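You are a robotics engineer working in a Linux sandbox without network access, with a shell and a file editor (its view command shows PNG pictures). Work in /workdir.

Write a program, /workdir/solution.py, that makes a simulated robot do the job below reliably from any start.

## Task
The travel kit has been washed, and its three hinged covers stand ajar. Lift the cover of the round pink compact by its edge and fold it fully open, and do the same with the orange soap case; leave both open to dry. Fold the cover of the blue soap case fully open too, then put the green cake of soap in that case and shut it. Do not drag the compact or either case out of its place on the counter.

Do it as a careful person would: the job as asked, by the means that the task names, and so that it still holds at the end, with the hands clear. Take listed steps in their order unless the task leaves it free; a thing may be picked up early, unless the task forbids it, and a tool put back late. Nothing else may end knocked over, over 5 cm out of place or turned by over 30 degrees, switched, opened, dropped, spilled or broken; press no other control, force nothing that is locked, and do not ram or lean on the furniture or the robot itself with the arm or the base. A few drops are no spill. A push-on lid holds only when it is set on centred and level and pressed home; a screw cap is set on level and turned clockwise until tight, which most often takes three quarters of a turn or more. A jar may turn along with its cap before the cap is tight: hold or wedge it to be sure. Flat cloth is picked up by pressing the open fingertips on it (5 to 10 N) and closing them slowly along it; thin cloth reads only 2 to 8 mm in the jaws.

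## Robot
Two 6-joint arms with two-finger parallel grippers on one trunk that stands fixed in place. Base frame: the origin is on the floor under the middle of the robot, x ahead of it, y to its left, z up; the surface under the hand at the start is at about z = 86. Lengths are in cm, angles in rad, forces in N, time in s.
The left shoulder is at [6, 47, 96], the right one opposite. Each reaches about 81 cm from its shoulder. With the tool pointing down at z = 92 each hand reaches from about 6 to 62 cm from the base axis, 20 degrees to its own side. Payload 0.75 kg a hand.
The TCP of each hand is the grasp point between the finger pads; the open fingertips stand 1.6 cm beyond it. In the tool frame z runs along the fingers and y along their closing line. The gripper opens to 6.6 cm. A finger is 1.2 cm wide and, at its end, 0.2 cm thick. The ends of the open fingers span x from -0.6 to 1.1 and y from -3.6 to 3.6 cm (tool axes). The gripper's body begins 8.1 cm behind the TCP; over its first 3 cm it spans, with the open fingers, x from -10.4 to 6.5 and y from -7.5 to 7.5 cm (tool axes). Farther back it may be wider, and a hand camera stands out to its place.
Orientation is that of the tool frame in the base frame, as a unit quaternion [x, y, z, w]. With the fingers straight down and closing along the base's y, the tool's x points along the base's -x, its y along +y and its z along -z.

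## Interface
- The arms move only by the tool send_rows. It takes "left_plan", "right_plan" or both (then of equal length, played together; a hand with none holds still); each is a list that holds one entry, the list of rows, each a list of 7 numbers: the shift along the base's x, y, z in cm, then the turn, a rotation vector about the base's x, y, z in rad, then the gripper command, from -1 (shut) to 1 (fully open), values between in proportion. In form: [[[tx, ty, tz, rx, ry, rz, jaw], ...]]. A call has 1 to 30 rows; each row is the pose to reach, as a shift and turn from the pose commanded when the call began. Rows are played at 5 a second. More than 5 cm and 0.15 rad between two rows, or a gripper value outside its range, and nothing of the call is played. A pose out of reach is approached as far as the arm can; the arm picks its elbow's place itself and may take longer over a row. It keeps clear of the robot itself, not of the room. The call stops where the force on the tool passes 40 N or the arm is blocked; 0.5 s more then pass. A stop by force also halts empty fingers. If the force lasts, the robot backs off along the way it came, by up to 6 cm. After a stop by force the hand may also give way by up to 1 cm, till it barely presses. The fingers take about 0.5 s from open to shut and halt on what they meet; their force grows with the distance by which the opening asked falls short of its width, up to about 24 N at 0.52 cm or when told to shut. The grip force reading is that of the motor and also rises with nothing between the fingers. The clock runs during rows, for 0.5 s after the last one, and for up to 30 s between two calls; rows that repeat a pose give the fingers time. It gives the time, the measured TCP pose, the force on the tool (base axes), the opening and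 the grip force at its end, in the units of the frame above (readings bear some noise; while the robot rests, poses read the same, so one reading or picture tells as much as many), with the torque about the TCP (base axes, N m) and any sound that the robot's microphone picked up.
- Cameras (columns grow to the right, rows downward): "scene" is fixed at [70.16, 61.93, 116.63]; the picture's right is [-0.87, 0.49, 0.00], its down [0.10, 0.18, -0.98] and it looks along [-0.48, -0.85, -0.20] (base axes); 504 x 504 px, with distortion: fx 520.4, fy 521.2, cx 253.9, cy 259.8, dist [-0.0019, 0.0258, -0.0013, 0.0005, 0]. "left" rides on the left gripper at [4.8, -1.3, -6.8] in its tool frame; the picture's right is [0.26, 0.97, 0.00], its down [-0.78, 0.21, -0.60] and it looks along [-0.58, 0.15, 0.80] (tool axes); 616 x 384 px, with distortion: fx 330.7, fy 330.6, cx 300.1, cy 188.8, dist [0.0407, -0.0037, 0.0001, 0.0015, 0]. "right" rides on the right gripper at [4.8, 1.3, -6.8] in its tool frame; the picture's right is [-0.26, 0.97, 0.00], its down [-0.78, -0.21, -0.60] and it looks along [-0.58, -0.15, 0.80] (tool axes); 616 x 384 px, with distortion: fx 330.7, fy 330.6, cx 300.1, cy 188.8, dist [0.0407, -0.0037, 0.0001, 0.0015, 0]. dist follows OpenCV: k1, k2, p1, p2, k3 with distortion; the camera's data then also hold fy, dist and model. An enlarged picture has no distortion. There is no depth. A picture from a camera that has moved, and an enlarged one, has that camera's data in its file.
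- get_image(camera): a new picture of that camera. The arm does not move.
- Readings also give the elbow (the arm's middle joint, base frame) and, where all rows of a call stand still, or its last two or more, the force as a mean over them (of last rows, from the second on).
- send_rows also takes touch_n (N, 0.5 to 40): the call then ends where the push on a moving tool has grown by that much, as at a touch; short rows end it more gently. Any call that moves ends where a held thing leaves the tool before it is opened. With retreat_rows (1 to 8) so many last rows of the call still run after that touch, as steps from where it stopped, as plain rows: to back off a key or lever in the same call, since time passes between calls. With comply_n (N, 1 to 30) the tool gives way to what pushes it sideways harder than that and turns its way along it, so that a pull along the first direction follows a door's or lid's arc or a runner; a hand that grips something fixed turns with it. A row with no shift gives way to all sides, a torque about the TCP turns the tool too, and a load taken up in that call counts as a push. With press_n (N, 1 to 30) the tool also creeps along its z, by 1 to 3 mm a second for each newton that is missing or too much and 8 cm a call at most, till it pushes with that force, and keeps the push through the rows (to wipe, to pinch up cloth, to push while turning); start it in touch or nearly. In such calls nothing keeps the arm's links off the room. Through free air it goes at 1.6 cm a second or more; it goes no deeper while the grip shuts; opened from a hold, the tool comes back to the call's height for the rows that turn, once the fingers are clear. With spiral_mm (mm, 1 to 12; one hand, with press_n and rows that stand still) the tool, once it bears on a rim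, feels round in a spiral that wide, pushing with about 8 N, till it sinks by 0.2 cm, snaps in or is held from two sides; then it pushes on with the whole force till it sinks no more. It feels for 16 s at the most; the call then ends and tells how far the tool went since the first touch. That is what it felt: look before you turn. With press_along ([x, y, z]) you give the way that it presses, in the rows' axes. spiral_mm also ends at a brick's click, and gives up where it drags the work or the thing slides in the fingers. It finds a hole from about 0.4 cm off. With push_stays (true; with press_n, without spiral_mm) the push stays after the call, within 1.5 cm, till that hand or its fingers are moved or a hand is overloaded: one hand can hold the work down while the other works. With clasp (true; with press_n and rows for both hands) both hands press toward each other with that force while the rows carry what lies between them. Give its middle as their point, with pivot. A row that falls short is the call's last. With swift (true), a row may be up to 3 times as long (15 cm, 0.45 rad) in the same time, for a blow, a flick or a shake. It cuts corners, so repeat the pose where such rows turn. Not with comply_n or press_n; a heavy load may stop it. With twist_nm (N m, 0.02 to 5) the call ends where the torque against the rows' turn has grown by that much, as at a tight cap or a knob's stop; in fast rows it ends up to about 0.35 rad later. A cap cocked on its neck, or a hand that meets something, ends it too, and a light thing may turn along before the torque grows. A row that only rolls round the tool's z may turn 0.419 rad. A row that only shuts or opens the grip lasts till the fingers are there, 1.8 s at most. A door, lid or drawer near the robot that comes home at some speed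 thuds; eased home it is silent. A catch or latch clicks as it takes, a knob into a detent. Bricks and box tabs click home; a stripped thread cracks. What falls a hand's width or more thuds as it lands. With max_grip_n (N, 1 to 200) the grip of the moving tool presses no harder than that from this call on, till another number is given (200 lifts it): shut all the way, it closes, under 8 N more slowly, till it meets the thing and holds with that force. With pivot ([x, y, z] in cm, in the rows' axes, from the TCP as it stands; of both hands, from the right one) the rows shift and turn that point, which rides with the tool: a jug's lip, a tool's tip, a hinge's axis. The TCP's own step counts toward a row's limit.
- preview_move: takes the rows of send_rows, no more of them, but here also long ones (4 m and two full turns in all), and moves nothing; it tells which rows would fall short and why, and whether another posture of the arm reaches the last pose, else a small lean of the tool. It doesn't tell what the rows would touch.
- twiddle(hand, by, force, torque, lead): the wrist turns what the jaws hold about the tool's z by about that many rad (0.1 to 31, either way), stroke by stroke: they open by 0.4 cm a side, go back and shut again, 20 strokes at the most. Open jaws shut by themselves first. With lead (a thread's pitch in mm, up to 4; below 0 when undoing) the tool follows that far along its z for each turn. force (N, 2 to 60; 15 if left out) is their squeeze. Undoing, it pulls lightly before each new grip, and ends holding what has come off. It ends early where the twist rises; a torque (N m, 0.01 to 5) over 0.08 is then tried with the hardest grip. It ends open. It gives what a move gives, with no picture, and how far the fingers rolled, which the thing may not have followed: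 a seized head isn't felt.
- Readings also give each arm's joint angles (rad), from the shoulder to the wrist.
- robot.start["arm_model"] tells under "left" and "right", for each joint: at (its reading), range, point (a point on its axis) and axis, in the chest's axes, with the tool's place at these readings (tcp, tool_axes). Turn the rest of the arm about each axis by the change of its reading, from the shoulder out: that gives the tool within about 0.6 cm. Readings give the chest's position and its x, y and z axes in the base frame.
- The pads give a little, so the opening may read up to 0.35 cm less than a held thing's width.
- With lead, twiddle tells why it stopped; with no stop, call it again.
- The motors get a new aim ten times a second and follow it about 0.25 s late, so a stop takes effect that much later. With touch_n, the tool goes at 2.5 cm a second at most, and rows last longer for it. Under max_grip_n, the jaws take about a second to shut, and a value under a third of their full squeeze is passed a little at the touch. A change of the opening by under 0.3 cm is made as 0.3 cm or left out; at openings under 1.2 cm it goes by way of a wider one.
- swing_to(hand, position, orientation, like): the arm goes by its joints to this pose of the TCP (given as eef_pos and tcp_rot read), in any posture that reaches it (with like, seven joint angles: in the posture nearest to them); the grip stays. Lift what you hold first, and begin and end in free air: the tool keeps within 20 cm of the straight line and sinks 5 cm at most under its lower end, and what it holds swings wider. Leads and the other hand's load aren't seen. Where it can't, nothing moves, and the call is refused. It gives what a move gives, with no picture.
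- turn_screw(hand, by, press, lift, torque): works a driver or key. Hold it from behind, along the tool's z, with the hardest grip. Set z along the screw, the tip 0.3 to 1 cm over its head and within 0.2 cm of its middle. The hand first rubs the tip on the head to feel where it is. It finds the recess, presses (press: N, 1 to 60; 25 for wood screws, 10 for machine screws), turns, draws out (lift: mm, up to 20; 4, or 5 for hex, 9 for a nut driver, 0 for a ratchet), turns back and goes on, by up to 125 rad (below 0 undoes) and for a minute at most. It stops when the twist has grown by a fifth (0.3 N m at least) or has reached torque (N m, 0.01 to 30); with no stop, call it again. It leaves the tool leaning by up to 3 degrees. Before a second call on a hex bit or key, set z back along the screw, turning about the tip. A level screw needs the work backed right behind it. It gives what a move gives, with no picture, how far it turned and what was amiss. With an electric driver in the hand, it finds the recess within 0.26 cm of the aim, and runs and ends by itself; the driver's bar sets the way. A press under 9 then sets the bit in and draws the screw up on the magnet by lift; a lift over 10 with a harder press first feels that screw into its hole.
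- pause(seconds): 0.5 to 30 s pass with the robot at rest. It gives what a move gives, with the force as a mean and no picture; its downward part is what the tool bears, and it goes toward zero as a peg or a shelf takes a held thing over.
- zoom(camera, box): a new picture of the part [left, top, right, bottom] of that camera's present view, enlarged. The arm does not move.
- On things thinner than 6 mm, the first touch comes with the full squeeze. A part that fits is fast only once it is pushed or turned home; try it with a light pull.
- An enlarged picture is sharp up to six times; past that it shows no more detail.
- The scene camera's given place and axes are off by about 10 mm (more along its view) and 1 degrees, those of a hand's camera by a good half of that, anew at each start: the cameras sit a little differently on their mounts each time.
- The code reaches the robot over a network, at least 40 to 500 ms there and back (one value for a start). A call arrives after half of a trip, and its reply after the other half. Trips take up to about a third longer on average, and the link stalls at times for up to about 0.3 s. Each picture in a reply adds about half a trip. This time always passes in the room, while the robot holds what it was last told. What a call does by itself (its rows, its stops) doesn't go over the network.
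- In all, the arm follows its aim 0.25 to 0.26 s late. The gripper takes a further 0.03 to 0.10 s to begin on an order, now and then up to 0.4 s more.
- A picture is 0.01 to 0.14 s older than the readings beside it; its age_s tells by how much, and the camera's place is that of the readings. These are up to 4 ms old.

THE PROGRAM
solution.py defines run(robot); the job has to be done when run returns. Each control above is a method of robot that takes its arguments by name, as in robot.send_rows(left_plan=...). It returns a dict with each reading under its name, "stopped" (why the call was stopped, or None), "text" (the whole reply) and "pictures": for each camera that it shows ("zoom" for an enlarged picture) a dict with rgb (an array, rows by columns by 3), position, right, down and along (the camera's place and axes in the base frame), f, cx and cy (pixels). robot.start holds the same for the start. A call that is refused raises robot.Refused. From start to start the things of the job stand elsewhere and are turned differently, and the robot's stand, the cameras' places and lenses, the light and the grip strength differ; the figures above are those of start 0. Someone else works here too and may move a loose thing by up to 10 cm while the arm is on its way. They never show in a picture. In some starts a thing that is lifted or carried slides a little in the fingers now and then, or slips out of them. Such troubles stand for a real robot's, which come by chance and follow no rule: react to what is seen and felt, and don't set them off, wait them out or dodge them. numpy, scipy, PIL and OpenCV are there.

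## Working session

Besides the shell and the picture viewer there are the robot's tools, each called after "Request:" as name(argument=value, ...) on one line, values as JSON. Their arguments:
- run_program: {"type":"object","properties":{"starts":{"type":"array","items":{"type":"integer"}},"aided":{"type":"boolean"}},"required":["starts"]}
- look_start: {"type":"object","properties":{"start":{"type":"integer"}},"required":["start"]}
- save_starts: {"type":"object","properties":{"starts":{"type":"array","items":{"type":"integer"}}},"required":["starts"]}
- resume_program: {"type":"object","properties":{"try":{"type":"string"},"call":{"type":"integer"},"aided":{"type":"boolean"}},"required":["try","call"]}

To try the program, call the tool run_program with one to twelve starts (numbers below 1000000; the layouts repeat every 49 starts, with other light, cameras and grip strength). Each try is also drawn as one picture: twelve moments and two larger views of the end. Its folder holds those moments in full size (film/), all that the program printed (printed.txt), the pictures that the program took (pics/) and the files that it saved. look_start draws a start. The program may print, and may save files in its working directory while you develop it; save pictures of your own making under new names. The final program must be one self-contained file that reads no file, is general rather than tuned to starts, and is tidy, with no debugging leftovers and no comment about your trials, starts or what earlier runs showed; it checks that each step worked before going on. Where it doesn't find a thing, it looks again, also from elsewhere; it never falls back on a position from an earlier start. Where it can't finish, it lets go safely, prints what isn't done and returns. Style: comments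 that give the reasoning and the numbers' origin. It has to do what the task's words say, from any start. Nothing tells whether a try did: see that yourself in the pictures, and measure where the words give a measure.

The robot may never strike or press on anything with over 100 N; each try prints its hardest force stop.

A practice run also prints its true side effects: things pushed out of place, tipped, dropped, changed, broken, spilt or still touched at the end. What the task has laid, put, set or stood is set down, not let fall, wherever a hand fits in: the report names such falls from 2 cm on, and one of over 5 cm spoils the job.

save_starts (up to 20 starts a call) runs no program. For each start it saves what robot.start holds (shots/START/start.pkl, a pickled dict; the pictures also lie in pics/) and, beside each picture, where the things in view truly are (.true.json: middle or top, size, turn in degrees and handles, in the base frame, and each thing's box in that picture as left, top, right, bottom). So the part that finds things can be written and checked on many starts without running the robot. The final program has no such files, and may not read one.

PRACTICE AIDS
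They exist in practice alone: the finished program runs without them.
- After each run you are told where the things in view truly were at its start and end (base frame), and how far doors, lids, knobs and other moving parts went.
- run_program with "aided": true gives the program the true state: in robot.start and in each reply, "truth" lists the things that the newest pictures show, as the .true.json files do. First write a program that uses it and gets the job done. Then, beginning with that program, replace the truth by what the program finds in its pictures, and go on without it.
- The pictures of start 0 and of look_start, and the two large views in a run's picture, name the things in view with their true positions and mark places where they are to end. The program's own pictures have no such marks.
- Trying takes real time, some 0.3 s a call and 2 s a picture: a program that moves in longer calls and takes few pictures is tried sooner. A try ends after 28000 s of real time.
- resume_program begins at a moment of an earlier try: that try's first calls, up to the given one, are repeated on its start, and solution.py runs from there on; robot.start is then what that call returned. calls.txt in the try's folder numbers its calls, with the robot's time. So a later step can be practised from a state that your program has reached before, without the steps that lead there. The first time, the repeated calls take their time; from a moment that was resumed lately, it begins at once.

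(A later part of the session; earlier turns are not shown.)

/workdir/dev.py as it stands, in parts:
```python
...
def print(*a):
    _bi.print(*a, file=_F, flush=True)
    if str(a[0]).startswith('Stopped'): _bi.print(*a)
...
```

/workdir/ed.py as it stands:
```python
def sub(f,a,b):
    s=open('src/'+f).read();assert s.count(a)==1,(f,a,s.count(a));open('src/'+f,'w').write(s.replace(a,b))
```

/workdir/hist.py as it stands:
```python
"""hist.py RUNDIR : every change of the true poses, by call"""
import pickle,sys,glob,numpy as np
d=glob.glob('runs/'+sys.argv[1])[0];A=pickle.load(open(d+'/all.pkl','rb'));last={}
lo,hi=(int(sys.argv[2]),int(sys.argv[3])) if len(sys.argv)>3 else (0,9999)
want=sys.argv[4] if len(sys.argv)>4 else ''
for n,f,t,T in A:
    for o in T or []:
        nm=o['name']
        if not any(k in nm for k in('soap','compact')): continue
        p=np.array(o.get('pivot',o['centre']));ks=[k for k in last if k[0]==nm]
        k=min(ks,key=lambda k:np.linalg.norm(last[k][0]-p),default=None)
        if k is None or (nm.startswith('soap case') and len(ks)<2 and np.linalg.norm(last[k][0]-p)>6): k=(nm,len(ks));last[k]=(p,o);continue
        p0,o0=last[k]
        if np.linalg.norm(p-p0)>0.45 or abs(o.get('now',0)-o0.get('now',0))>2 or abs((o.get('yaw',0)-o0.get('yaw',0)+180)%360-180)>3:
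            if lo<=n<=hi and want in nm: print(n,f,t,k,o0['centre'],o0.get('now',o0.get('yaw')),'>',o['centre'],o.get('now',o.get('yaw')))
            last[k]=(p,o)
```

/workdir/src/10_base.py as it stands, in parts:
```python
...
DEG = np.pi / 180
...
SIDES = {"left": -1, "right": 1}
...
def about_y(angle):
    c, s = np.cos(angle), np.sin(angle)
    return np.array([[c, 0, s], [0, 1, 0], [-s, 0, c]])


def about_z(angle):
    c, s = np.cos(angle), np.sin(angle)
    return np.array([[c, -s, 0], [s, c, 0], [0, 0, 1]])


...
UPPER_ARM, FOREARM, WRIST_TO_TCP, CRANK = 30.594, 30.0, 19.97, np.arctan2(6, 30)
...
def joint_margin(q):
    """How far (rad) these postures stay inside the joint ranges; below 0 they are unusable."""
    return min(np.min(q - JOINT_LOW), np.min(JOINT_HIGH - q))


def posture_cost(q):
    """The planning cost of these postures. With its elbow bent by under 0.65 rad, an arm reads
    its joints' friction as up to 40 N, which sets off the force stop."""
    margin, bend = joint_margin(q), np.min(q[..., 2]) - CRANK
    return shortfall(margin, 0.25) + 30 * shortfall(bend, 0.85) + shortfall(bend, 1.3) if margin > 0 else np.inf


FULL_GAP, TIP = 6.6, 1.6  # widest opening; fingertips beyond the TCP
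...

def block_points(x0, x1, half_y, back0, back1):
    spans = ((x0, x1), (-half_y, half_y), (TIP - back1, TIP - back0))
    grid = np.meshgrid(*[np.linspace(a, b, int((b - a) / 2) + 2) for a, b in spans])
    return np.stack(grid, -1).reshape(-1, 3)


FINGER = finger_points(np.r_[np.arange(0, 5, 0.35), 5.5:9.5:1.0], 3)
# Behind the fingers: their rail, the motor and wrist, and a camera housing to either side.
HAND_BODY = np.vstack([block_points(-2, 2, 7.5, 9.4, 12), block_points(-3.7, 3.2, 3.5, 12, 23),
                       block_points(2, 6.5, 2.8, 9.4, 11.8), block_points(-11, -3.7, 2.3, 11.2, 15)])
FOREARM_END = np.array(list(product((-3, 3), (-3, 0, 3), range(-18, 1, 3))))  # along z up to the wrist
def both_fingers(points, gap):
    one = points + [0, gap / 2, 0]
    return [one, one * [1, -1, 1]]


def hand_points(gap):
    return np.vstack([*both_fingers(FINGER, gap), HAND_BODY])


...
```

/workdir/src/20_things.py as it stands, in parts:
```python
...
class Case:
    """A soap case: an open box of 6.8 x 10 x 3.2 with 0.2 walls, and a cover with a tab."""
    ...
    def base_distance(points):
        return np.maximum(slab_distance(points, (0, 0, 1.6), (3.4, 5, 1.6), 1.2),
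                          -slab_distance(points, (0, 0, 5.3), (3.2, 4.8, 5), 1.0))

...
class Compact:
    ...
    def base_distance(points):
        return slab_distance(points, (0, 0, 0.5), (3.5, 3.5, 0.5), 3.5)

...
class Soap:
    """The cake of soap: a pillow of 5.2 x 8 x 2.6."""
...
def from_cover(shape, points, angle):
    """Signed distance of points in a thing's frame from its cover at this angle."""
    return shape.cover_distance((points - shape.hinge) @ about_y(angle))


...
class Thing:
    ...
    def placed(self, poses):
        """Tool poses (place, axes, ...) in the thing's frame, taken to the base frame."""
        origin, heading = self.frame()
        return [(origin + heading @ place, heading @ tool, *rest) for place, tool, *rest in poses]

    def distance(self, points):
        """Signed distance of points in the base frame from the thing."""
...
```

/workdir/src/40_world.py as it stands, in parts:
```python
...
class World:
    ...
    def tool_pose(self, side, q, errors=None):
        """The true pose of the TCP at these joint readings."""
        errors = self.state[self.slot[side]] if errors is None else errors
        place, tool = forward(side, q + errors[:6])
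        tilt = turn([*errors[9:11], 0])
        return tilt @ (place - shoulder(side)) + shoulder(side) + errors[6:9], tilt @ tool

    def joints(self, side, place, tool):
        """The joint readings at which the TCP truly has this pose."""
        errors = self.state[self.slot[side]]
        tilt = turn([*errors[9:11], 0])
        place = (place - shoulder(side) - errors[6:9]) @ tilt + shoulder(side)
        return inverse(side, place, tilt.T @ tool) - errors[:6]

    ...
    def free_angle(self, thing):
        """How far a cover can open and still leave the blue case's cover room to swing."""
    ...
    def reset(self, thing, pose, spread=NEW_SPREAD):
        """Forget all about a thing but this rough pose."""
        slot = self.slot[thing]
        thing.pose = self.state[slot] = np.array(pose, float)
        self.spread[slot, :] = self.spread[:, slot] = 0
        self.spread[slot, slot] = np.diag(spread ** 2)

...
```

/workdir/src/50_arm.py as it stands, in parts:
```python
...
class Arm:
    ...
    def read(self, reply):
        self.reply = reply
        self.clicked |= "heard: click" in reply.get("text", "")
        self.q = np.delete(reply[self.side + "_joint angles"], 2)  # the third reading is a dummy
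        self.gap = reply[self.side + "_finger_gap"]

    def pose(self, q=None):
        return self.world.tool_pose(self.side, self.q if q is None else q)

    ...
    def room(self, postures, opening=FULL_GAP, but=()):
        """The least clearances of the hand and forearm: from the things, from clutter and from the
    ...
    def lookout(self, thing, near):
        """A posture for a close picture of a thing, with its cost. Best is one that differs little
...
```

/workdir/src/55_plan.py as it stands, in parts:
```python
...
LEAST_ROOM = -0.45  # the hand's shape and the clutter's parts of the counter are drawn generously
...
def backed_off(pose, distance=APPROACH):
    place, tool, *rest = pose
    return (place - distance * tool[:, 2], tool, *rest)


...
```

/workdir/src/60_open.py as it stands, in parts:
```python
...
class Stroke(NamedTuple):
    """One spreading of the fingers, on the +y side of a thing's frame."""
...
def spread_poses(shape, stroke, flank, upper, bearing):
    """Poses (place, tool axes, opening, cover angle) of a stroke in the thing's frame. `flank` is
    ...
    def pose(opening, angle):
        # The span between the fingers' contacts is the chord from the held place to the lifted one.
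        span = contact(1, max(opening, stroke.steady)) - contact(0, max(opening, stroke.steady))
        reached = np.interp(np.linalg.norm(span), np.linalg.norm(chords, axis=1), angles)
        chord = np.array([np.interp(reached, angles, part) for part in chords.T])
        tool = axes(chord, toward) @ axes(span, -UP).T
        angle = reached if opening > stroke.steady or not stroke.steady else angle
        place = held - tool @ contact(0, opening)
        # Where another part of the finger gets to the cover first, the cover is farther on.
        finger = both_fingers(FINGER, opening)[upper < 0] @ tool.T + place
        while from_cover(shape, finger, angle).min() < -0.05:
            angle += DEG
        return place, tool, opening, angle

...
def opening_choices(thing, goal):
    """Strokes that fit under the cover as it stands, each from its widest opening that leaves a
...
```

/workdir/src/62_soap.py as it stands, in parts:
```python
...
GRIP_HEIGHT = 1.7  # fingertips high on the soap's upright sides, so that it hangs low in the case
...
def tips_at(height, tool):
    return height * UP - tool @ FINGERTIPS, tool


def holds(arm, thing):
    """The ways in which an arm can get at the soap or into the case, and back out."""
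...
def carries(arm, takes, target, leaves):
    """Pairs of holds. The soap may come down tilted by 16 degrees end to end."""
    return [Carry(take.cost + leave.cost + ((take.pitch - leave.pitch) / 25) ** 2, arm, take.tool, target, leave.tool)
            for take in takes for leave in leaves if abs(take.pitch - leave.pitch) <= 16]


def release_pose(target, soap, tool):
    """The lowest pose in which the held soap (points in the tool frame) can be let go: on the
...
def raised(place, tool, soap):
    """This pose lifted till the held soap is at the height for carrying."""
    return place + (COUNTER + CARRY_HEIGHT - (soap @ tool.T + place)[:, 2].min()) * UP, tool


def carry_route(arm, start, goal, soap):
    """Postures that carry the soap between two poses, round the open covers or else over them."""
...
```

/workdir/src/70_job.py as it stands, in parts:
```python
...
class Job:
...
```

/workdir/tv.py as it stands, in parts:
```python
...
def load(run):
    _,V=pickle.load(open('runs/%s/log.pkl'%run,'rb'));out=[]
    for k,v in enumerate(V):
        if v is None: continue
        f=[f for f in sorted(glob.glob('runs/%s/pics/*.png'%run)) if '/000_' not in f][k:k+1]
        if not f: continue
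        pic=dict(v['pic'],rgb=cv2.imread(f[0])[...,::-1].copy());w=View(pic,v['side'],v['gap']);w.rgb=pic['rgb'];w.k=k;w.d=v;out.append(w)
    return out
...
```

```bash
cd /workdir; python3 sm.py 031 78 91 | cut -c1-150; python3 sm.py 031 -b | grep -v '^031_start\(78\|91\)' | cut -c1-130 | head -60; python3 hist.py 031_start91 85 999 | cut -c1-130 | head -30
```

```text
031_start78 14 plans
   #23 comp r 0 -1 -1 56 a50>125 d0.1 y4 TILT4 ez9
   #43 oran l 0 -1 1 6 a30>61 d0.1 y0 ez8
   #65 oran l 3 -1 1 6 a61>102 d0.3 y0 ez8
   #85 blue r 0 1 1 0 a30>61 d0.2 y0 ez16
   #107 blue l 6 1 1 33 a61>123 d1.0 y-4 TILT4 ez9 LOST1
   #142 blue l 4 1 1 35 a123>130 d0.1 y0 ez13 LOST1
   #176 soap r 0.03 38 -8 a130>130 d0.0 y0 soap@[-12.2, -12.9, 87.3, -66.0, 0.0]
   #198 soap r 0.03 38 -8 a130>130 d0.0 y0 soap@[-12.0, -13.1, 87.3, -66.0, 0.0]
   #220 soap r 0.03 38 -8 a130>130 d0.0 y0 soap@[-12.1, -13.1, 87.3, -66.0, 0.0]
   #242 soap r 0.03 38 -8 a130>130 d0.0 y0 soap@[-10.9, -14.0, 87.3, -61.0, 0.0] STOP1 <carry stopped in row 4 (right hand): the held thing left the t
   #261 soap r 0.04 38 -8 a130>130 d0.0 y0 soap@[-12.1, -13.0, 87.3, -66.0, 0.0]
   #283 soap r 0.03 38 -8 a130>130 d0.0 y0 soap@[-12.2, -13.0, 87.3, -66.0, 0.0]
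   #305 soap r 0.03 38 -8 a130>130 d0.0 y0 soap@[-12.1, -13.1, 87.3, -65.0, 0.0]
   #327 soap r 0.03 38 -8 a130>130 d0.0 y0 soap@[-12.2, -13.0, 87.3, -66.0, 0.0] <Stopped: the soap does not get into the case. Not done: putting the 
031_start91 8 plans
   #24 comp r 0 -1 -1 50 a50>125 d0.2 y3 ez8
   #44 oran l 0 -1 1 6 a30>61 d0.1 y0 ez8
   #65 oran l 3 1 1 0 a61>130 d0.2 y0 TILT7 ez9
   #85 blue l 0 -1 -1 18 a30>61 d0.2 y0 ez17
   #105 blue r 5 -1 -1 110 a61>130 d0.4 y-3 ez14
   #129 soap r 0.77 direct a130>130 d0.5 y4 soap@[0.4, 0.2, 87.7, -1.0, 0.0] <soap in case 0.45 0.000>
   #155 blue r 102 62 0 6.6 0 a130>52 d0.0 y0
   #167 blue r 102 62 200 0 0 a52>-0 d0.0 y0 <Stopped: the orange case is nowhere to be seen. Not done: checking the>
031_start62 9 plans
   #124 soap r 0.52 direct a130>130 d0.0 y0 soap@[-22.1, -4.1, 87.3, 116.0, 0.0] STOP1 <carry stopped in row 1 (right hand): the h
031_start63 8 plans
   #108 blue l 6 -1 -1 61 a66>130 d0.8 y2 TILT5 ez15
031_start64 8 plans
   #104 blue l 6 -1 -1 54 a70>130 d1.0 y5 ez11
031_start65 8 plans
031_start67 9 plans
   #42 comp r 0 -1 -1 62 a125>125 d0.0 y0
   #105 blue l 5 -1 -1 47 a66>130 d0.8 y5 ez11
031_start68 8 plans
   #64 oran l 3 -1 1 6 a63>130 d0.2 y0 TILT6 ez7
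031_start77 9 plans
   #65 oran l 3 -1 1 6 a60>130 d0.2 y0 TILT4 ez8 LOST1
   #104 blue r 6 1 1 103 a65>130 d0.6 y1 TILT4 ez17
   #127 soap r 8.94 38 0 a130>130 d0.0 y0 soap@[-15.7, -1.9, 87.3, 57.0, 0.0] LOST1
   #150 soap l 0.96 direct a130>130 d0.4 y1 soap@[0.3, 0.4, 87.7, -2.0, 0.0] LOST1 <soap in case 0.47 0.000>
   #23 comp r 0 -1 -1 56 a50>125 d0.1 y4 TILT4 ez9
   #107 blue l 6 1 1 33 a61>123 d1.0 y-4 TILT4 ez9 LOST1
   #142 blue l 4 1 1 35 a123>130 d0.1 y0 ez13 LOST1
   #242 soap r 0.03 38 -8 a130>130 d0.0 y0 soap@[-10.9, -14.0, 87.3, -61.0, 0.0] STOP1 <carry stopped in row 4 (right hand): the h
   #327 soap r 0.03 38 -8 a130>130 d0.0 y0 soap@[-12.2, -13.0, 87.3, -66.0, 0.0] <Stopped: the soap does not get into the case. No
031_start87 8 plans
031_start89 8 plans
   #23 comp r 0 -1 -1 56 a50>125 d0.1 y5 TILT4 ez10
   #63 oran l 3 1 1 6 a60>130 d0.1 y0 TILT4 ez8
   #106 blue r 5 1 1 61 a54>130 d0.8 y-6 ez16
   #65 oran l 3 1 1 0 a61>130 d0.2 y0 TILT7 ez9
   #167 blue r 102 62 200 0 0 a52>-0 d0.0 y0 <Stopped: the orange case is nowhere to be seen. Not done: checking the>
031_start96 8 plans
   #106 blue l 6 -1 -1 54 a60>130 d1.0 y3 ez11
94 send_rows 191.5 ('soap case lid', 0) [53.0, -3.7, 91.5] 29.8 > [53.1, -4.7, 92.3] 50.6
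95 send_rows 193.1 ('soap case lid', 0) [53.1, -4.7, 92.3] 50.6 > [53.1, -4.9, 92.4] 54.1
96 send_rows 194.8 ('soap case lid', 0) [53.1, -4.9, 92.4] 54.1 > [53.1, -5.1, 92.5] 57.5
97 send_rows 196.4 ('soap case lid', 0) [53.1, -5.1, 92.5] 57.5 > [53.0, -5.3, 92.6] 61.3
115 send_rows 229.2 ('soap case lid', 1) [41.1, 9.6, 91.5] 130.0 > [44.0, 9.5, 87.8] 130.0
115 send_rows 229.2 ('soap case', 1) [34.9, 9.7, 87.6] -90.0 > [37.1, 9.8, 89.6] -93.0
118 send_rows 237.0 ('soap case lid', 0) [53.0, -5.3, 92.6] 61.3 > [52.7, -6.6, 92.8] 81.0
119 send_rows 240.8 ('soap case lid', 0) [52.7, -6.6, 92.8] 81.0 > [52.3, -8.4, 92.2] 115.5
120 send_rows 242.4 ('soap case lid', 0) [52.3, -8.4, 92.2] 115.5 > [52.2, -8.9, 91.8] 125.2
121 send_rows 244.0 ('soap case lid', 0) [52.2, -8.9, 91.8] 125.2 > [52.1, -9.3, 91.4] 130.0
138 send_rows 272.8 ('cake of soap', 0) [37.2, -4.8, 87.3] -139.0 > [37.1, -5.0, 91.3] -140.0
139 send_rows 277.0 ('cake of soap', 0) [37.1, -5.0, 91.3] -140.0 > [52.9, -3.1, 91.8] 172.0
141 send_rows 278.9 ('cake of soap', 0) [52.9, -3.1, 91.8] 172.0 > [53.0, -3.4, 90.2] 172.0
142 send_rows 279.9 ('cake of soap', 0) [53.0, -3.4, 90.2] 172.0 > [53.2, -3.2, 90.8] 171.0
144 send_rows 282.2 ('cake of soap', 0) [53.2, -3.2, 90.8] 171.0 > [52.9, -3.2, 89.0] 172.0
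145 send_rows 284.0 ('soap case lid', 0) [52.1, -9.3, 91.4] 130.0 > [52.2, -9.7, 91.6] 129.9
145 send_rows 284.0 ('cake of soap', 0) [52.9, -3.2, 89.0] 172.0 > [53.0, -3.5, 87.7] 175.0
145 send_rows 284.0 ('soap case', 0) [53.1, -3.0, 87.6] 175.0 > [52.6, -3.7, 87.6] 176.0
160 send_rows 320.4 ('soap case lid', 0) [52.2, -9.7, 91.6] 129.9 > [52.5, -5.5, 92.4] 53.7
173 send_rows 349.9 ('soap case lid', 0) [52.5, -5.5, 92.4] 53.7 > [52.6, -3.7, 90.0] 2.9
175 send_rows 353.0 ('soap case lid', 0) [52.6, -3.7, 90.0] 2.9 > [52.6, -3.7, 89.8] -0.0
```

```bash
cd /workdir; sed -n '/^#103 /,/^#124 /p' runs/031_start91/dev.log | cut -c1-150; python3 - <<'E'
import pickle,glob
exec(''.join(open(f).read() for f in sorted(glob.glob('src/*.py'))))
np.set_printoptions(precision=2,suppress=True,linewidth=200)
LOG,V=pickle.load(open('runs/031_start91/log.pkl','rb'))
W=World();v=[v for v in V if v['n']>=108][0];W.state=v['state']
for t,p in zip(W.things,v['poses']):t.pose=p
for e in LOG:
    if 104<=e[0]<=118:
        q=e[4];s=e[1];pl,to=W.tool_pose(s,q);fa=about_z(SIDES[s]*q[0])@about_y(q[1]+q[2])
        H=hand_points(0)@to.T+pl;F=FOREARM_END@fa.T+pl-WRIST_TO_TCP*to[:,2]
        d=W.orange.distance(H);print(e[0],s,pl,to[:,2],'hand',d.min().round(2),hand_points(0)[d.argmin()],'fore',W.orange.distance(F).min().round(2))
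E
```

```text
105 left [ 27.51  47.46 114.93] [-0.04 -0.   -1.  ] hand 39.98 [-2.  -7.5 -7.8] fore 49.84
107 right [ 38.41  -8.56 104.01] [ 0.48  0.01 -0.88] hand 16.15 [-0.3   0.15  1.6 ] fore 30.95
111 right [45.69 -0.24 92.48] [ 0.89  0.02 -0.46] hand 1.8 [-0.67  7.5  -7.8 ] fore 12.83
113 right [48.08 -0.41 91.51] [ 0.89  0.01 -0.46] hand 0.45 [-2.   7.5 -7.8] fore 11.29
114 right [48.35 -0.4  91.71] [ 0.89  0.   -0.46] hand 0.35 [-2.   7.5 -7.8] fore 11.33
115 right [49.68 -0.43 91.01] [ 0.89 -0.   -0.45] hand 0.08 [-2.   7.5 -7.8] fore 10.21
116 right [49.62 -0.3  90.96] [ 0.89  0.01 -0.45] hand 0.08 [-2.   7.5 -7.8] fore 10.14
117 right [49.61 -0.42 90.98] [ 0.89  0.   -0.46] hand -0.0 [-2.   7.5 -7.8] fore 10.3
```

```bash
cd /workdir; sed -n '/^plan blue case right \[ *5/,/^#124 /p' runs/031_start91/dev.log | cut -c1-150 | head -24; python3 - <<'E'
import pickle,numpy as np
A=pickle.load(open('runs/031_start91/all.pkl','rb'))
for n,f,t,T in A:
    if 104<=n<=117: print(n,f,t,[(o['name'][5:],o['centre'],o.get('tilt')) for o in T or [] if o['name']=='soap case'])
E
ls runs/031_start91/film | head -20
```

```text
plan blue case right [  5.    -1.    -1.   110.     0.89   0.07  -0.14   0.03   7.63]
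#105 e[-1  2  0] gap 6.6/6.6 F[ 7 -2  2] g0 53.3 -3.1 87.6 175 0 61.3 |
#107 e[1 0 1] gap 6.6/6.6 F[ -8 -13  -4] g0 53.3 -3.1 87.6 175 0 61.3 |
 #108 view 20 blue case q 0.92 seen 1.00 est [ 53.43  -2.71 175.15  61.36] chg [ 0.03 -0.24  0.07] true [53.3, -3.1, 87.6, 175.0, 0, 61.3]
#111 e[-2  2 -3] gap 1.3/1.3 F[ -7 -15   2] g0 53.3 -3.1 87.6 175 0 61.3 |
 #112 entry 21 blue case q 0.64 seen 0.64 est [ 53.52  -2.72 174.81  61.02] chg [ 0.31 -0.08 -0.02] true [53.3, -3.1, 87.6, 175.0, 0, 61.3]
#113 e[-3  0 -4] gap 1.3/1.3 F[-11 -19   4] g0 53.3 -3.1 87.6 175 0 61.3 |
#114 e[ 0  0 -2] gap 1.3/1.3 F[ -9 -15   2] g0 53.3 -3.1 87.6 175 0 61.3 |
#115 e[ 0  0 -2] gap 1.3/1.3 F[-12 -19   3] g0 53.3 -3.1 87.6 175 0 61.3 |
#116 e[ 1  4 16] gap 1.0/1.3 F[ 5 14 14] g0 53.3 -3.1 87.6 175 0 61.2 |
#117 e[ 1  3 15] gap 1.2/1.3 F[4 6 0] g0 53.3 -3.1 87.7 175 2 61.2 |
sunk 0.08
#119 e[ 0  5 14] gap 5.4/5.5 F[12 22  2] g0 53 -3.1 87.6 172 0 115.5 |
#120 e[ 0  4 14] gap 5.8/5.9 F[12 23  1] g0 53 -3.1 87.6 172 0 125.2 |
#121 e[ 1  4 17] gap 6.2/6.2 F[11 20  4] g0 53 -3.2 87.8 172 3 130 |
#122 e[-1  0  2] gap 5.8/5.8 F[-3 -4 -8] g0 53 -3.4 87.6 172 0 130 |
#124 e[0 0 0] gap 0.0/0.0 F[13 19 -4] g17 53 -3.4 87.6 172 0 130 |
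104 send_rows 210.7 [('case', [53.3, -3.1, 87.6], 0), ('case', [34.9, 9.7, 87.6], 0)]
105 send_rows 212.1 [('case', [53.3, -3.1, 87.6], 0)]
106 send_rows 216.3 [('case', [53.3, -3.1, 87.6], 0), ('case', [34.9, 9.7, 87.6], 0)]
107 send_rows 217.4 [('case', [53.3, -3.1, 87.6], 0), ('case', [34.9, 9.7, 87.6], 0)]
108 get_image None [('case', [53.3, -3.1, 87.6], 0), ('case', [34.9, 9.7, 87.6], 0)]
109 send_rows 219.2 [('case', [53.3, -3.1, 87.6], 0), ('case', [34.9, 9.7, 87.6], 0)]
110 send_rows 223.5 [('case', [53.3, -3.1, 87.6], 0), ('case', [34.9, 9.7, 87.6], 0)]
111 send_rows 225.3 [('case', [53.3, -3.1, 87.6], 0), ('case', [34.9, 9.7, 87.6], 0)]
112 get_image None [('case', [53.3, -3.1, 87.6], 0), ('case', [34.9, 9.7, 87.6], 0)]
113 send_rows 226.8 [('case', [53.3, -3.1, 87.6], 0), ('case', [35.0, 9.7, 87.6], 0)]
114 send_rows 227.8 [('case', [53.3, -3.1, 87.6], 0), ('case', [35.0, 9.6, 87.6], 1)]
115 send_rows 229.2 [('case', [53.3, -3.1, 87.6], 0), ('case', [37.1, 9.8, 89.6], 48)]
116 send_rows 230.5 [('case', [53.3, -3.1, 87.6], 0), ('case', [37.3, 10.0, 89.7], 56)]
117 send_rows 231.5 [('case', [53.3, -3.1, 87.7], 2), ('case', [37.3, 10.0, 89.7], 56)]
00_0s.png
01_17s.png
02_66s.png
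03_87s.png
04_115s.png
05_140s.png
06_177s.png
07_211s.png
08_266s.png
09_323s.png
10_403s.png
11_452s.png
```

```bash
cd /workdir
cat > t78.py <<'E'
import pickle,glob,sys,time
exec(''.join(open(f).read() for f in sorted(glob.glob('src/*.py'))))
np.set_printoptions(precision=2,suppress=True,linewidth=200)
class R: start=pickle.load(open('shots/0/start.pkl','rb'))
LOG,V=pickle.load(open('runs/031_start78/log.pkl','rb'))
J=Job(R);W=J.world;v=[v for v in V if v['n']>=198][0];W.state=v['state']
for t,p in zip(W.things,v['poses']):t.pose=p;print(t.name,p[:2],p[2:]/DEG)
for arm in J.arms:
    tk=holds(arm,W.soap);lv=holds(arm,W.blue)
    print(arm.side,'takes',[(h.pitch,round(h.cost,1)) for h in tk]);print(' leaves',sorted([(round(h.cost,1),h.pitch) for h in lv])[:12])
    for c in sorted(carries(arm,tk,W.blue,lv),key=lambda c:c.cost)[:14]:
        grip=tips_at(GRIP_HEIGHT,c.take);soap=(Soap.base-grip[0])@grip[1]
        start,goal=W.soap.placed([grip])[0],release_pose(c.target,soap,c.leave)
        r=carry_route(arm,raised(*start,soap),raised(*goal,soap),soap)
        print('  %.2f'%c.cost,r is not None,arm.lookout(W.soap,arm.joints(*backed_off(start)))[0],arm.joints(*start),arm.joints(*goal))
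E
python3 t78.py
```

```text
the pink compact [ 49.34 -20.25] [  3.89 123.99]
the orange case [38.86 13.3 ] [  0.2  102.46]
the blue case [50.12  5.26] [ 64.21 128.54]
the soap [37.92 -8.03] [180.03   0.  ]
left takes [(16, np.float64(17.3)), (24, np.float64(2.3)), (32, np.float64(0.2)), (40, np.float64(0.2)), (48, np.float64(0.3)), (-40, np.float64(1.3)), (-32, np.float64(0.2)), (-24, np.float64(1.7)), (-16, np.float64(12.7))]
 leaves [(np.float64(0.5), -24), (np.float64(1.1), -24), (np.float64(1.1), -16), (np.float64(1.2), -16), (np.float64(1.3), -24), (np.float64(2.0), -32), (np.float64(2.0), -32), (np.float64(2.0), 24), (np.float64(2.1), -24), (np.float64(2.1), 24), (np.float64(2.3), -32), (np.float64(2.7), 16)]
  0.86 False 0.02 [0.95 0.76 1.08 0.4  0.89 2.29] [ 0.82  0.66  1.15 -0.2   0.95 -2.74]
  1.48 False 0.02 [0.95 0.76 1.08 0.4  0.89 2.29] [ 0.86  0.7   1.08 -0.34  1.04 -2.68]
  1.67 False 0.02 [0.95 0.76 1.08 0.4  0.89 2.29] [ 0.78  0.63  1.2  -0.02  0.87 -2.82]
  1.76 False 0.02 [0.95 0.76 1.08 0.4  0.89 2.29] [ 0.8   0.77  0.91 -0.12  1.19 -2.81]
  1.89 False 0.02 [0.95 0.76 1.08 0.4  0.89 2.29] [ 0.76  0.74  0.99  0.03  1.11 -2.87]
  2.20 False 0.02 [0.95 0.76 1.08 0.4  0.89 2.29] [ 0.84  0.58  1.33 -0.32  0.73 -2.62]
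  2.22 False 0.02 [0.98 0.84 0.86 0.24 1.1  2.43] [ 0.82  0.66  1.15 -0.2   0.94 -2.74]
  2.24 False 0.02 [0.92 0.7  1.24 0.62 0.72 2.07] [ 0.82  0.66  1.14 -0.19  0.95 -2.74]
  2.28 False 0.02 [0.95 0.76 1.08 0.4  0.89 2.29] [ 0.89  0.62  1.27 -0.47  0.83 -2.55]
  2.34 True 0.02 [ 0.95  0.76  1.05  0.39  0.9  -0.84] [ 0.86  0.71  1.05 -0.34  1.06  0.45]
  2.40 False 0.02 [0.95 0.76 1.08 0.4  0.89 2.29] [ 0.91  0.75  0.99 -0.47  1.16 -2.65]
  2.49 True 0.02 [ 0.95  0.76  1.05  0.39  0.9  -0.84] [ 0.91  0.77  0.96 -0.47  1.17  0.48]
  2.55 False 0.02 [0.95 0.76 1.08 0.4  0.89 2.29] [ 0.79  0.56  1.38 -0.12  0.64 -2.74]
  2.65 True 0.02 [ 0.93  0.71  1.22  0.61  0.73 -1.05] [ 0.86  0.72  1.05 -0.34  1.06  0.45]
right takes [(-48, np.float64(1.6)), (-40, 0.2), (-32, 0.1), (-24, 0.1), (-16, 0.0), (-8, np.float64(0.0)), (0, np.float64(0.0)), (8, np.float64(0.2)), (16, np.float64(3.5)), (-16, np.float64(4.4)), (-8, np.float64(0.3)), (0, np.float64(0.1)), (8, np.float64(0.0)), (16, 0.0), (24, 0.1), (32, 0.1), (40, 0.2), (48, 0.3)]
 leaves [(np.float64(4.8), -16), (np.float64(4.9), 16), (np.float64(5.0), 24), (np.float64(5.3), -24), (np.float64(5.6), -8), (np.float64(5.7), 8), (np.float64(6.5), 32), (np.float64(7.2), -32), (np.float64(7.4), 0), (np.float64(7.8), 0), (np.float64(12.2), 8), (np.float64(13.3), -8)]
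  4.88 False 0.02 [0.81 0.44 1.55 0.22 0.96 2.24] [ 0.93  0.85  0.82 -0.24  0.89 -1.61]
  4.93 True 0.02 [ 0.81  0.45  1.53  0.22  0.97 -0.9 ] [ 0.93  0.85  0.82 -0.23  0.89  1.52]
  4.96 False 0.02 [0.85 0.5  1.43 0.09 1.12 2.36] [ 0.94  0.85  0.82 -0.24  0.89 -1.61]
  5.02 True 0.02 [ 0.86  0.51  1.41  0.09  1.12 -0.78] [ 0.93  0.85  0.82 -0.24  0.89  1.52]
  5.02 False 0.02 [0.76 0.4  1.66 0.4  0.83 2.07] [ 0.93  0.85  0.82 -0.24  0.89 -1.61]
  5.05 True 0.02 [ 0.77  0.4   1.65  0.39  0.84 -1.06] [ 0.98  0.85  0.84 -0.45  0.89  1.71]
  5.07 True 0.02 [ 0.77  0.4   1.65  0.39  0.84 -1.06] [ 0.93  0.85  0.82 -0.23  0.89  1.52]
  5.11 True 0.02 [ 0.81  0.45  1.53  0.22  0.97 -0.9 ] [ 0.98  0.85  0.85 -0.46  0.89  1.71]
  5.18 True 0.02 [ 0.93  0.66  1.13 -0.1   1.46  2.49] [ 0.93  0.85  0.82 -0.24  0.89  1.52]
  5.20 True 0.02 [ 0.72  0.37  1.75  0.62  0.74 -1.29] [ 0.98  0.85  0.84 -0.45  0.89  1.71]
  5.23 True 0.02 [ 0.93  0.68  1.11 -0.1   1.47 -0.65] [ 0.94  0.85  0.82 -0.24  0.89 -1.61]
  5.30 False 0.02 [ 0.89  0.57  1.29 -0.01  1.28  2.44] [ 0.94  0.85  0.82 -0.24  0.89 -1.61]
  5.31 True 0.02 [ 0.89  0.59  1.27 -0.01  1.29 -0.7 ] [ 0.94  0.85  0.82 -0.24  0.89 -1.61]
  5.35 False 0.02 [0.76 0.4  1.66 0.4  0.83 2.07] [ 0.99  0.86  0.83 -0.46  0.9  -1.43]
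```

```bash
cd /workdir; cat > /tmp/e.py <<'E'
from ed import sub
sub('10_base.py', '''def block_points(x0, x1, half_y, back0, back1):
    spans = ((x0, x1), (-half_y, half_y), (TIP - back1, TIP - back0))
    grid = np.meshgrid(*[np.linspace(a, b, int((b - a) / 2) + 2) for a, b in spans])
    return np.stack(grid, -1).reshape(-1, 3)
''', '''def block_points(x0, x1, half_y, back0, back1):
    """Points on a block: close together on its edges, lest a thin cover pass between them."""
    spans = ((x0, x1), (-half_y, half_y), (TIP - back1, TIP - back0))

    def grid(*steps):
        lines = [np.linspace(a, b, int((b - a) / step) + 2) for (a, b), step in zip(spans, steps)]
        return np.stack(np.meshgrid(*lines), -1).reshape(-1, 3)

    return np.unique(np.vstack([grid(*np.roll(steps, k)) for steps in ((0.6, 99, 99), (1.5, 1.5, 99)) for k in range(3)]), axis=0)
''')
E
python3 /tmp/e.py; cat > troom.py <<'E'
"""best attainable room from things per layout and stroke"""
import pickle,sys,time,glob
exec(''.join(open(f).read() for f in sorted(glob.glob('src/*.py'))))
np.set_printoptions(precision=2,suppress=True,linewidth=200)
L=pickle.load(open('layouts.pkl','rb'))
class R: start=pickle.load(open('shots/0/start.pkl','rb'))
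def options(J,th,choices):
    rows=[]
    for (c,poses,info),arm in product(choices,J.arms):
        P=np.array([arm.joints(p,t) for p,t,_,_ in th.placed(poses)]);jerk=np.abs(np.diff(P[1:-1],axis=0)).max()
        if joint_margin(P)<0 or jerk>0.8: continue
        r=np.min([arm.room([P[k]],poses[k][2],[th]) for k in (0,1,-1,-2,*range(2,len(P)-2,3))],0)
        if min(r[1:])>LEAST_ROOM: rows.append((r[0],P[:,2].min()-CRANK,arm.side[0],info,r))
    return rows
def setup(s):
    J=Job(R);W=J.world;o=L[s]
    for k,a in(('compact',50),('orange',29.8),('blue',29.8),('soap',0)): W.reset(getattr(W,k),[*o[k][:2],(o[k][2]+90)*DEG,a*DEG])
    return J,W
if __name__=='__main__':
  print(len(HAND_BODY))
  for s in [int(a) for a in sys.argv[1:]] or range(49):
    J,W=setup(s);line=''
    for th,angs in ((W.compact,[50]),(W.orange,[29.8,60]),(W.blue,[29.8,60])):
        goal=th.shape.full_open if th is W.blue else W.free_angle(th)
        for a in angs:
            th.pose[3]=a*DEG;rows=options(J,th,opening_choices(th,goal))
            b=[max([r for r in rows if r[1]>lim],key=lambda r:r[0],default=None) for lim in (0.65,0.4,0)]
            if b[0] is None or b[0][0]<1.2: line+=' | %s%d '%(th.name[4],a)+' '.join('-' if r is None else '%.1f(%s%d b%d)'%(r[0],r[2],r[3][0],r[3][3]) for r in b)
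        th.pose[3]=goal
    if line: print(s,line,flush=True)
E
time (python3 troom.py $(seq 0 24) > /tmp/a.txt & python3 troom.py $(seq 25 48) > /tmp/b.txt; wait); cat /tmp/a.txt /tmp/b.txt
```

```text
950
8  | b60 0.8(r5 b75) 3.3(r4 b56) 3.5(r4 b49)
17  | b29 1.0(l1 b53) 1.9(l1 b45) 2.3(l1 b41)
20  | b29 0.2(l1 b57) 0.2(l1 b57) 0.2(l1 b57) | b60 0.2(l6 b68) 0.8(l6 b54) 1.6(l5 b47)
21  | b60 1.0(l4 b28) 1.3(l4 b21) 2.1(l4 b21)
950
28  | b60 -0.2(r5 b117) -0.2(r5 b117) -0.0(r6 b89)
29  | b60 -0.2(l6 b33) 0.1(l6 b26) 0.9(r4 b28)
32  | b29 0.9(l2 b98) 0.9(l2 b98) 0.9(l2 b98)
33  | b29 -0.3(r2 b90) 0.2(r1 b61) 0.2(r1 b61) | b60 -0.1(r6 b54) 0.2(r6 b47) 0.6(r6 b40)
38  | b29 0.3(r2 b94) 3.6(l2 b98) 3.6(l2 b98)
40  | b29 0.8(r2 b74) 0.8(r2 b74) 0.8(r2 b74)
42  | b60 0.0(r6 b117) 0.6(l4 b28) 0.6(l4 b28)
43  | b29 -0.3(r2 b94) -0.1(r2 b82) 0.1(r2 b78)
47  | b29 0.9(l0 b0) 1.6(l0 b6) 1.6(l0 b6) | b60 0.5(l6 b54) 0.5(l6 b54) 0.5(l6 b54)
48  | b29 - - -0.3(r2 b94) | b60 - 0.4(r6 b117) 0.7(r6 b103)
real	3m8.173s
user	6m1.588s
sys	0m0.295s
```

```bash
cd /workdir; cat > troom2.py <<'E'
from troom import *
import troom
for s in [int(a) for a in sys.argv[1:]]:
    J,W=setup(s);th=W.blue
    for a in (29.8,62):
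        th.pose[3]=a*DEG;C=[]
        for (c,poses,info),arm in product(opening_choices(th,th.shape.full_open),J.arms):
            P=np.array([arm.joints(p,t) for p,t,_,_ in th.placed(poses)]);jerk=np.abs(np.diff(P[1:-1],axis=0)).max()
            if joint_margin(P)>0 and jerk<0.8 and P[:,2].min()-CRANK>0.33: C.append((arm,P,poses,info))
        line='%d b%d'%(s,a)
        for less in (0,10,20,30):
            W.compact.pose[3]=(125-less)*DEG;W.orange.pose[3]=(130-less)*DEG;rows=[]
            for arm,P,poses,info in C:
                ks=(0,1,-1,-2,*range(2,len(P)-2,3));r=np.min([arm.room([P[k]],poses[k][2],[th]) for k in ks],0)
                if min(r[1:])>LEAST_ROOM: rows.append((min(r[0],1.5)-0.01*posture_cost(P),r[0],arm,P,poses,info))
            _,r,arm,P,poses,info=max(rows,key=lambda r:r[0])
            H=np.vstack([hand_points(poses[k][2])@arm.pose(q)[1].T+arm.pose(q)[0] for k,q in enumerate(P)]);d=[t.distance(H).min() for t in (W.compact,W.orange,W.soap)]
            line+=' | -%d: %.1f%s %s%d b%d e%.2f'%(less,r,'cos'[np.argmin(d)],arm.side[0],info[0],info[3],P[:,2].min()-CRANK)
            if r>1.2: break
        print(line,flush=True)
E
python3 troom2.py 20 28 29 33 40 > /tmp/a.txt & python3 troom2.py 42 43 47 48 32 > /tmp/b.txt; wait; cat /tmp/a.txt /tmp/b.txt; python3 -c "
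import pickle
L=pickle.load(open('layouts.pkl','rb'))
for s in (20,28,29,33,40,42,43,47,48): print(s,{k:v for k,v in L[s].items() if k!='other'})"
```

```text
20 b29 | -0: 0.2o l1 b57 e0.69 | -10: 0.1o l1 b45 e0.35 | -20: 0.4o l1 b45 e0.35 | -30: 1.1o l1 b45 e0.35
20 b62 | -0: 2.1o l5 b47 e0.42
28 b29 | -0: 1.7o l2 b86 e0.62
28 b62 | -0: 0.6c r5 b96 e0.36 | -10: 0.4c r6 b89 e0.34 | -20: 0.5o l5 b75 e0.52 | -30: 1.3o l5 b75 e0.52
29 b29 | -0: 3.5s r0 b0 e0.91
29 b62 | -0: 0.1o r4 b35 e0.37 | -10: 0.0o r4 b35 e0.37 | -20: 0.2o r4 b35 e0.37 | -30: 0.4o r4 b35 e0.38
33 b29 | -0: 0.2c r1 b61 e0.44 | -10: 0.7c r1 b61 e0.44 | -20: 1.2c r1 b61 e0.44 | -30: 1.7c r1 b61 e0.44
33 b62 | -0: 0.3c r5 b47 e0.35 | -10: 0.2c r6 b47 e0.52 | -20: 0.2c r6 b47 e0.52 | -30: 1.2c r5 b47 e0.39
40 b29 | -0: 0.8c r2 b74 e1.15 | -10: 0.3c r2 b74 e1.15 | -20: 0.8c r1 b33 e0.43 | -30: 0.7c r1 b33 e0.43
40 b62 | -0: 2.0c r5 b61 e0.96
42 b29 | -0: 1.7o l0 b18 e0.75
42 b62 | -0: 0.6o l4 b28 e0.45 | -10: 1.2o l4 b28 e0.45
43 b29 | -0: 0.1c r2 b78 e0.38 | -10: -0.1c r2 b82 e0.49 | -20: 0.5c r2 b78 e0.38 | -30: 0.6c r2 b78 e0.38
43 b62 | -0: 2.2o l6 b124 e0.71
47 b29 | -0: 1.6o l0 b6 e0.50
47 b62 | -0: 0.5o l6 b54 e1.14 | -10: 0.5o l3 b6 e0.59 | -20: 1.5o l3 b6 e0.59
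48 b29 | -0: -0.3c r2 b98 e0.37 | -10: -0.3c r2 b98 e0.37 | -20: -0.3c r2 b98 e0.37 | -30: -0.3c r2 b98 e0.37
48 b62 | -0: 0.4c r6 b117 e0.47 | -10: -0.0c r6 b117 e0.47 | -20: -0.2c r6 b117 e0.47 | -30: -0.2c r6 b117 e0.47
32 b29 | -0: 0.9o l2 b98 e1.96 | -10: 1.0o l1 b61 e0.37 | -20: 1.7o l1 b57 e0.51
32 b62 | -0: 1.7o l5 b68 e1.82
20 {'compact': (50.5, -20.0, -90), 'soap': (39.4, -12.9, -43.0), 'blue': (52.6, -8.1, 131.0), 'orange': (40.5, 13.0, -90.0)}
28 {'compact': (50.0, -15.1, -90), 'soap': (40.7, 1.0, -115.0), 'blue': (54.0, 2.6, 93.0), 'orange': (40.0, 17.9, -90.0)}
29 {'compact': (49.0, -20.0, -90), 'soap': (36.8, -11.1, -128.0), 'blue': (50.6, 4.6, -21.0), 'orange': (39.0, 13.0, -90.0)}
33 {'compact': (49.5, -20.0, -90), 'soap': (31.5, -13.2, -12.0), 'blue': (57.0, -8.6, 72.0), 'orange': (39.5, 13.0, -90.0)}
40 {'compact': (48.6, -15.0, -90), 'soap': (33.5, -11.1, -152.0), 'blue': (54.4, 3.1, 42.0), 'orange': (38.6, 18.0, -90.0)}
42 {'compact': (45.0, -23.4, -90), 'soap': (37.2, -4.8, -139.0), 'blue': (53.1, -3.0, 175.0), 'orange': (35.0, 9.6, -90.0)}
43 {'compact': (45.0, -9.2, -90), 'soap': (34.9, 7.7, -89.0), 'blue': (52.9, 12.4, 65.0), 'orange': (35.0, 23.8, -90.0)}
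47 {'compact': (50.0, -13.4, -90), 'soap': (40.7, -11.1, 129.0), 'blue': (54.0, 7.4, 170.0), 'orange': (40.0, 19.6, -90.0)}
48 {'compact': (51.6, -10.0, -90), 'soap': (40.9, -6.7, -109.0), 'blue': (58.2, 10.1, 69.0), 'orange': (41.6, 23.0, -90.0)}
```

```bash
cd /workdir
cat > tsearch.py <<'E'
from troom import *
def valid(st,start):
    """self-geometry at a mid bearing"""
    out=[]
    for b in st.bearings:
        poses=spread_poses(Case,st,1,1,b*DEG)
        if poses[-1][3]<min(st.until,129)*DEG: continue
        def slit(p,t,o,a): return from_cover(Case,np.vstack(both_fingers(FINGER,o))@t.T+p,start*DEG).min() if a<start*DEG else 0
        while len(poses)>3 and slit(*poses[1])>0.45: poses=poses[1:]
        if slit(*poses[0])<0.25: continue
        ok=True
        for p,t,o,a in poses:
            up,lo=[f@t.T+p for f in both_fingers(FINGER,o)];a=max(a,start*DEG)
            body=HAND_BODY@t.T+p
            if Case.base_distance(lo).min()<-0.2 or Case.base_distance(up).min()<0.25 or from_cover(Case,lo,a).min()<0.3 or from_cover(Case,body,min(a,130*DEG)).min()<0.8: ok=False
        if ok: out.append(b)
    return out
fam={}
for hx,r,(b0,b1) in product((-2.3,-1.2,0),(3.0,3.6,4.2,4.8,5.4),((1.1,2.2),(1.4,3.4),(1.2,4.2),(1.1,4.9),(2.2,4.6),(2.2,3.2))):
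    fam['F%g r%g %g/%g'%(hx,r,b0,b1)]=Stroke((hx,4.8,3.2),(-r,5,0),(b0,b1),(1,1),180,range(19,132,7))
if __name__=='__main__':
  keep={}
  for k,st in fam.items():
    for start in (60,80):
        v=valid(st._replace(bearings=(54,89,117)),start)
        if len(v)>=2: keep[k,start]=st
  print(len(keep),[k for k in keep]);pickle.dump(list(keep),open('/tmp/keep.pkl','wb'))
E
time python3 tsearch.py
```

```text
Still running in the background as job /tmp/bash_jobs.1000/a7936ef44f78 (pid 8497).
```

```bash
J=/tmp/bash_jobs.1000/a7936ef44f78; cat $J/stdout $J/stderr | tail -5; cat $J/rc 2>/dev/null; ps aux | grep tsearch | head -3
```

```text
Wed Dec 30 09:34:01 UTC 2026
agent     8616  0.0  0.0   4320  2684 ?        S    09:53   0:00 grep tsearch
```

```bash
cd /workdir; kill -- -$(cat /tmp/bash_jobs.1000/a7936ef44f78/pid); python3 - <<'E'
from ed import sub
sub('60_open.py','while from_cover(shape, finger, angle).min() < -0.05:','while angle < np.pi and from_cover(shape, finger, angle).min() < -0.05:')
E
time timeout 400 python3 tsearch.py
```

```text
102 [('F-2.3 r3 1.1/2.2', 80), ('F-2.3 r3 1.4/3.4', 80), ('F-2.3 r3 2.2/3.2', 80), ('F-2.3 r3.6 1.1/2.2', 60), ('F-2.3 r3.6 1.1/2.2', 80), ('F-2.3 r3.6 1.4/3.4', 60), ('F-2.3 r3.6 1.4/3.4', 80), ('F-2.3 r3.6 1.2/4.2', 80), ('F-2.3 r3.6 2.2/3.2', 60), ('F-2.3 r3.6 2.2/3.2', 80), ('F-2.3 r4.2 1.4/3.4', 60), ('F-2.3 r4.2 1.4/3.4', 80), ('F-2.3 r4.2 1.2/4.2', 80), ('F-2.3 r4.2 2.2/4.6', 60), ('F-2.3 r4.2 2.2/4.6', 80), ('F-2.3 r4.2 2.2/3.2', 60), ('F-2.3 r4.2 2.2/3.2', 80), ('F-2.3 r4.8 1.2/4.2', 80), ('F-2.3 r4.8 1.1/4.9', 80), ('F-2.3 r4.8 2.2/4.6', 80), ('F-2.3 r4.8 2.2/3.2', 60), ('F-2.3 r4.8 2.2/3.2', 80), ('F-2.3 r5.4 1.1/4.9', 80), ('F-2.3 r5.4 2.2/4.6', 80), ('F-1.2 r3 1.1/2.2', 80), ('F-1.2 r3 1.4/3.4', 80), ('F-1.2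 r3 1.2/4.2', 80), ('F-1.2 r3 2.2/3.2', 60), ('F-1.2 r3 2.2/3.2', 80), ('F-1.2 r3.6 1.1/2.2', 60), ('F-1.2 r3.6 1.1/2.2', 80), ('F-1.2 r3.6 1.4/3.4', 60), ('F-1.2 r3.6 1.4/3.4', 80), ('F-1.2 r3.6 1.1/4.9', 80), ('F-1.2 r3.6 2.2/3.2', 60), ('F-1.2 r3.6 2.2/3.2', 80), ('F-1.2 r4.2 1.1/2.2', 60), ('F-1.2 r4.2 1.1/2.2', 80), ('F-1.2 r4.2 1.4/3.4', 60), ('F-1.2 r4.2 1.4/3.4', 80), ('F-1.2 r4.2 1.2/4.2', 80), ('F-1.2 r4.2 1.1/4.9', 80), ('F-1.2 r4.2 2.2/4.6', 80), ('F-1.2 r4.2 2.2/3.2', 60), ('F-1.2 r4.2 2.2/3.2', 80), ('F-1.2 r4.8 1.1/2.2', 60), ('F-1.2 r4.8 1.1/2.2', 80), ('F-1.2 r4.8 1.4/3.4', 60), ('F-1.2 r4.8 1.4/3.4', 80), ('F-1.2 r4.8 1.2/4.2', 60), ('F-1.2 r4.8 1.2/4.2', 80), ('F-1.2 r4.8 1.1/4.9', 80), ('F-1.2 r4.8 2.2/4.6', 60), ('F-1.2 r4.8 2.2/4.6', 80), ('F-1.2 r4.8 2.2/3.2', 60), ('F-1.2 r4.8 2.2/3.2', 80), ('F-1.2 r5.4 1.4/3.4', 60), ('F-1.2 r5.4 1.4/3.4', 80), ('F-1.2 r5.4 1.2/4.2', 60), ('F-1.2 r5.4 1.2/4.2', 80), ('F-1.2 r5.4 1.1/4.9', 80), ('F-1.2 r5.4 2.2/4.6', 60), ('F-1.2 r5.4 2.2/4.6', 80), ('F-1.2 r5.4 2.2/3.2', 60), ('F-1.2 r5.4 2.2/3.2', 80), ('F0 r3 1.1/2.2', 60), ('F0 r3 1.1/2.2', 80), ('F0 r3 2.2/3.2', 60), ('F0 r3 2.2/3.2', 80), ('F0 r3.6 1.1/2.2', 60), ('F0 r3.6 1.1/2.2', 80), ('F0 r3.6 1.4/3.4', 80), ('F0 r3.6 2.2/3.2', 60), ('F0 r3.6 2.2/3.2', 80), ('F0 r4.2 1.1/2.2', 60), ('F0 r4.2 1.1/2.2', 80), ('F0 r4.2 1.4/3.4', 60), ('F0 r4.2 1.4/3.4', 80), ('F0 r4.2 1.2/4.2', 80), ('F0 r4.2 2.2/4.6', 80), ('F0 r4.2 2.2/3.2', 60), ('F0 r4.2 2.2/3.2', 80), ('F0 r4.8 1.1/2.2', 60), ('F0 r4.8 1.1/2.2', 80), ('F0 r4.8 1.4/3.4', 60), ('F0 r4.8 1.4/3.4', 80), ('F0 r4.8 1.2/4.2', 80), ('F0 r4.8 1.1/4.9', 80), ('F0 r4.8 2.2/4.6', 80), ('F0 r4.8 2.2/3.2', 60), ('F0 r4.8 2.2/3.2', 80), ('F0 r5.4 1.1/2.2', 60), ('F0 r5.4 1.1/2.2', 80), ('F0 r5.4 1.4/3.4', 60), ('F0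 r5.4 1.4/3.4', 80), ('F0 r5.4 1.2/4.2', 60), ('F0 r5.4 1.2/4.2', 80), ('F0 r5.4 1.1/4.9', 80), ('F0 r5.4 2.2/4.6', 60), ('F0 r5.4 2.2/4.6', 80), ('F0 r5.4 2.2/3.2', 60), ('F0 r5.4 2.2/3.2', 80)]
real	0m6.963s
user	0m6.706s
sys	0m0.128s
```

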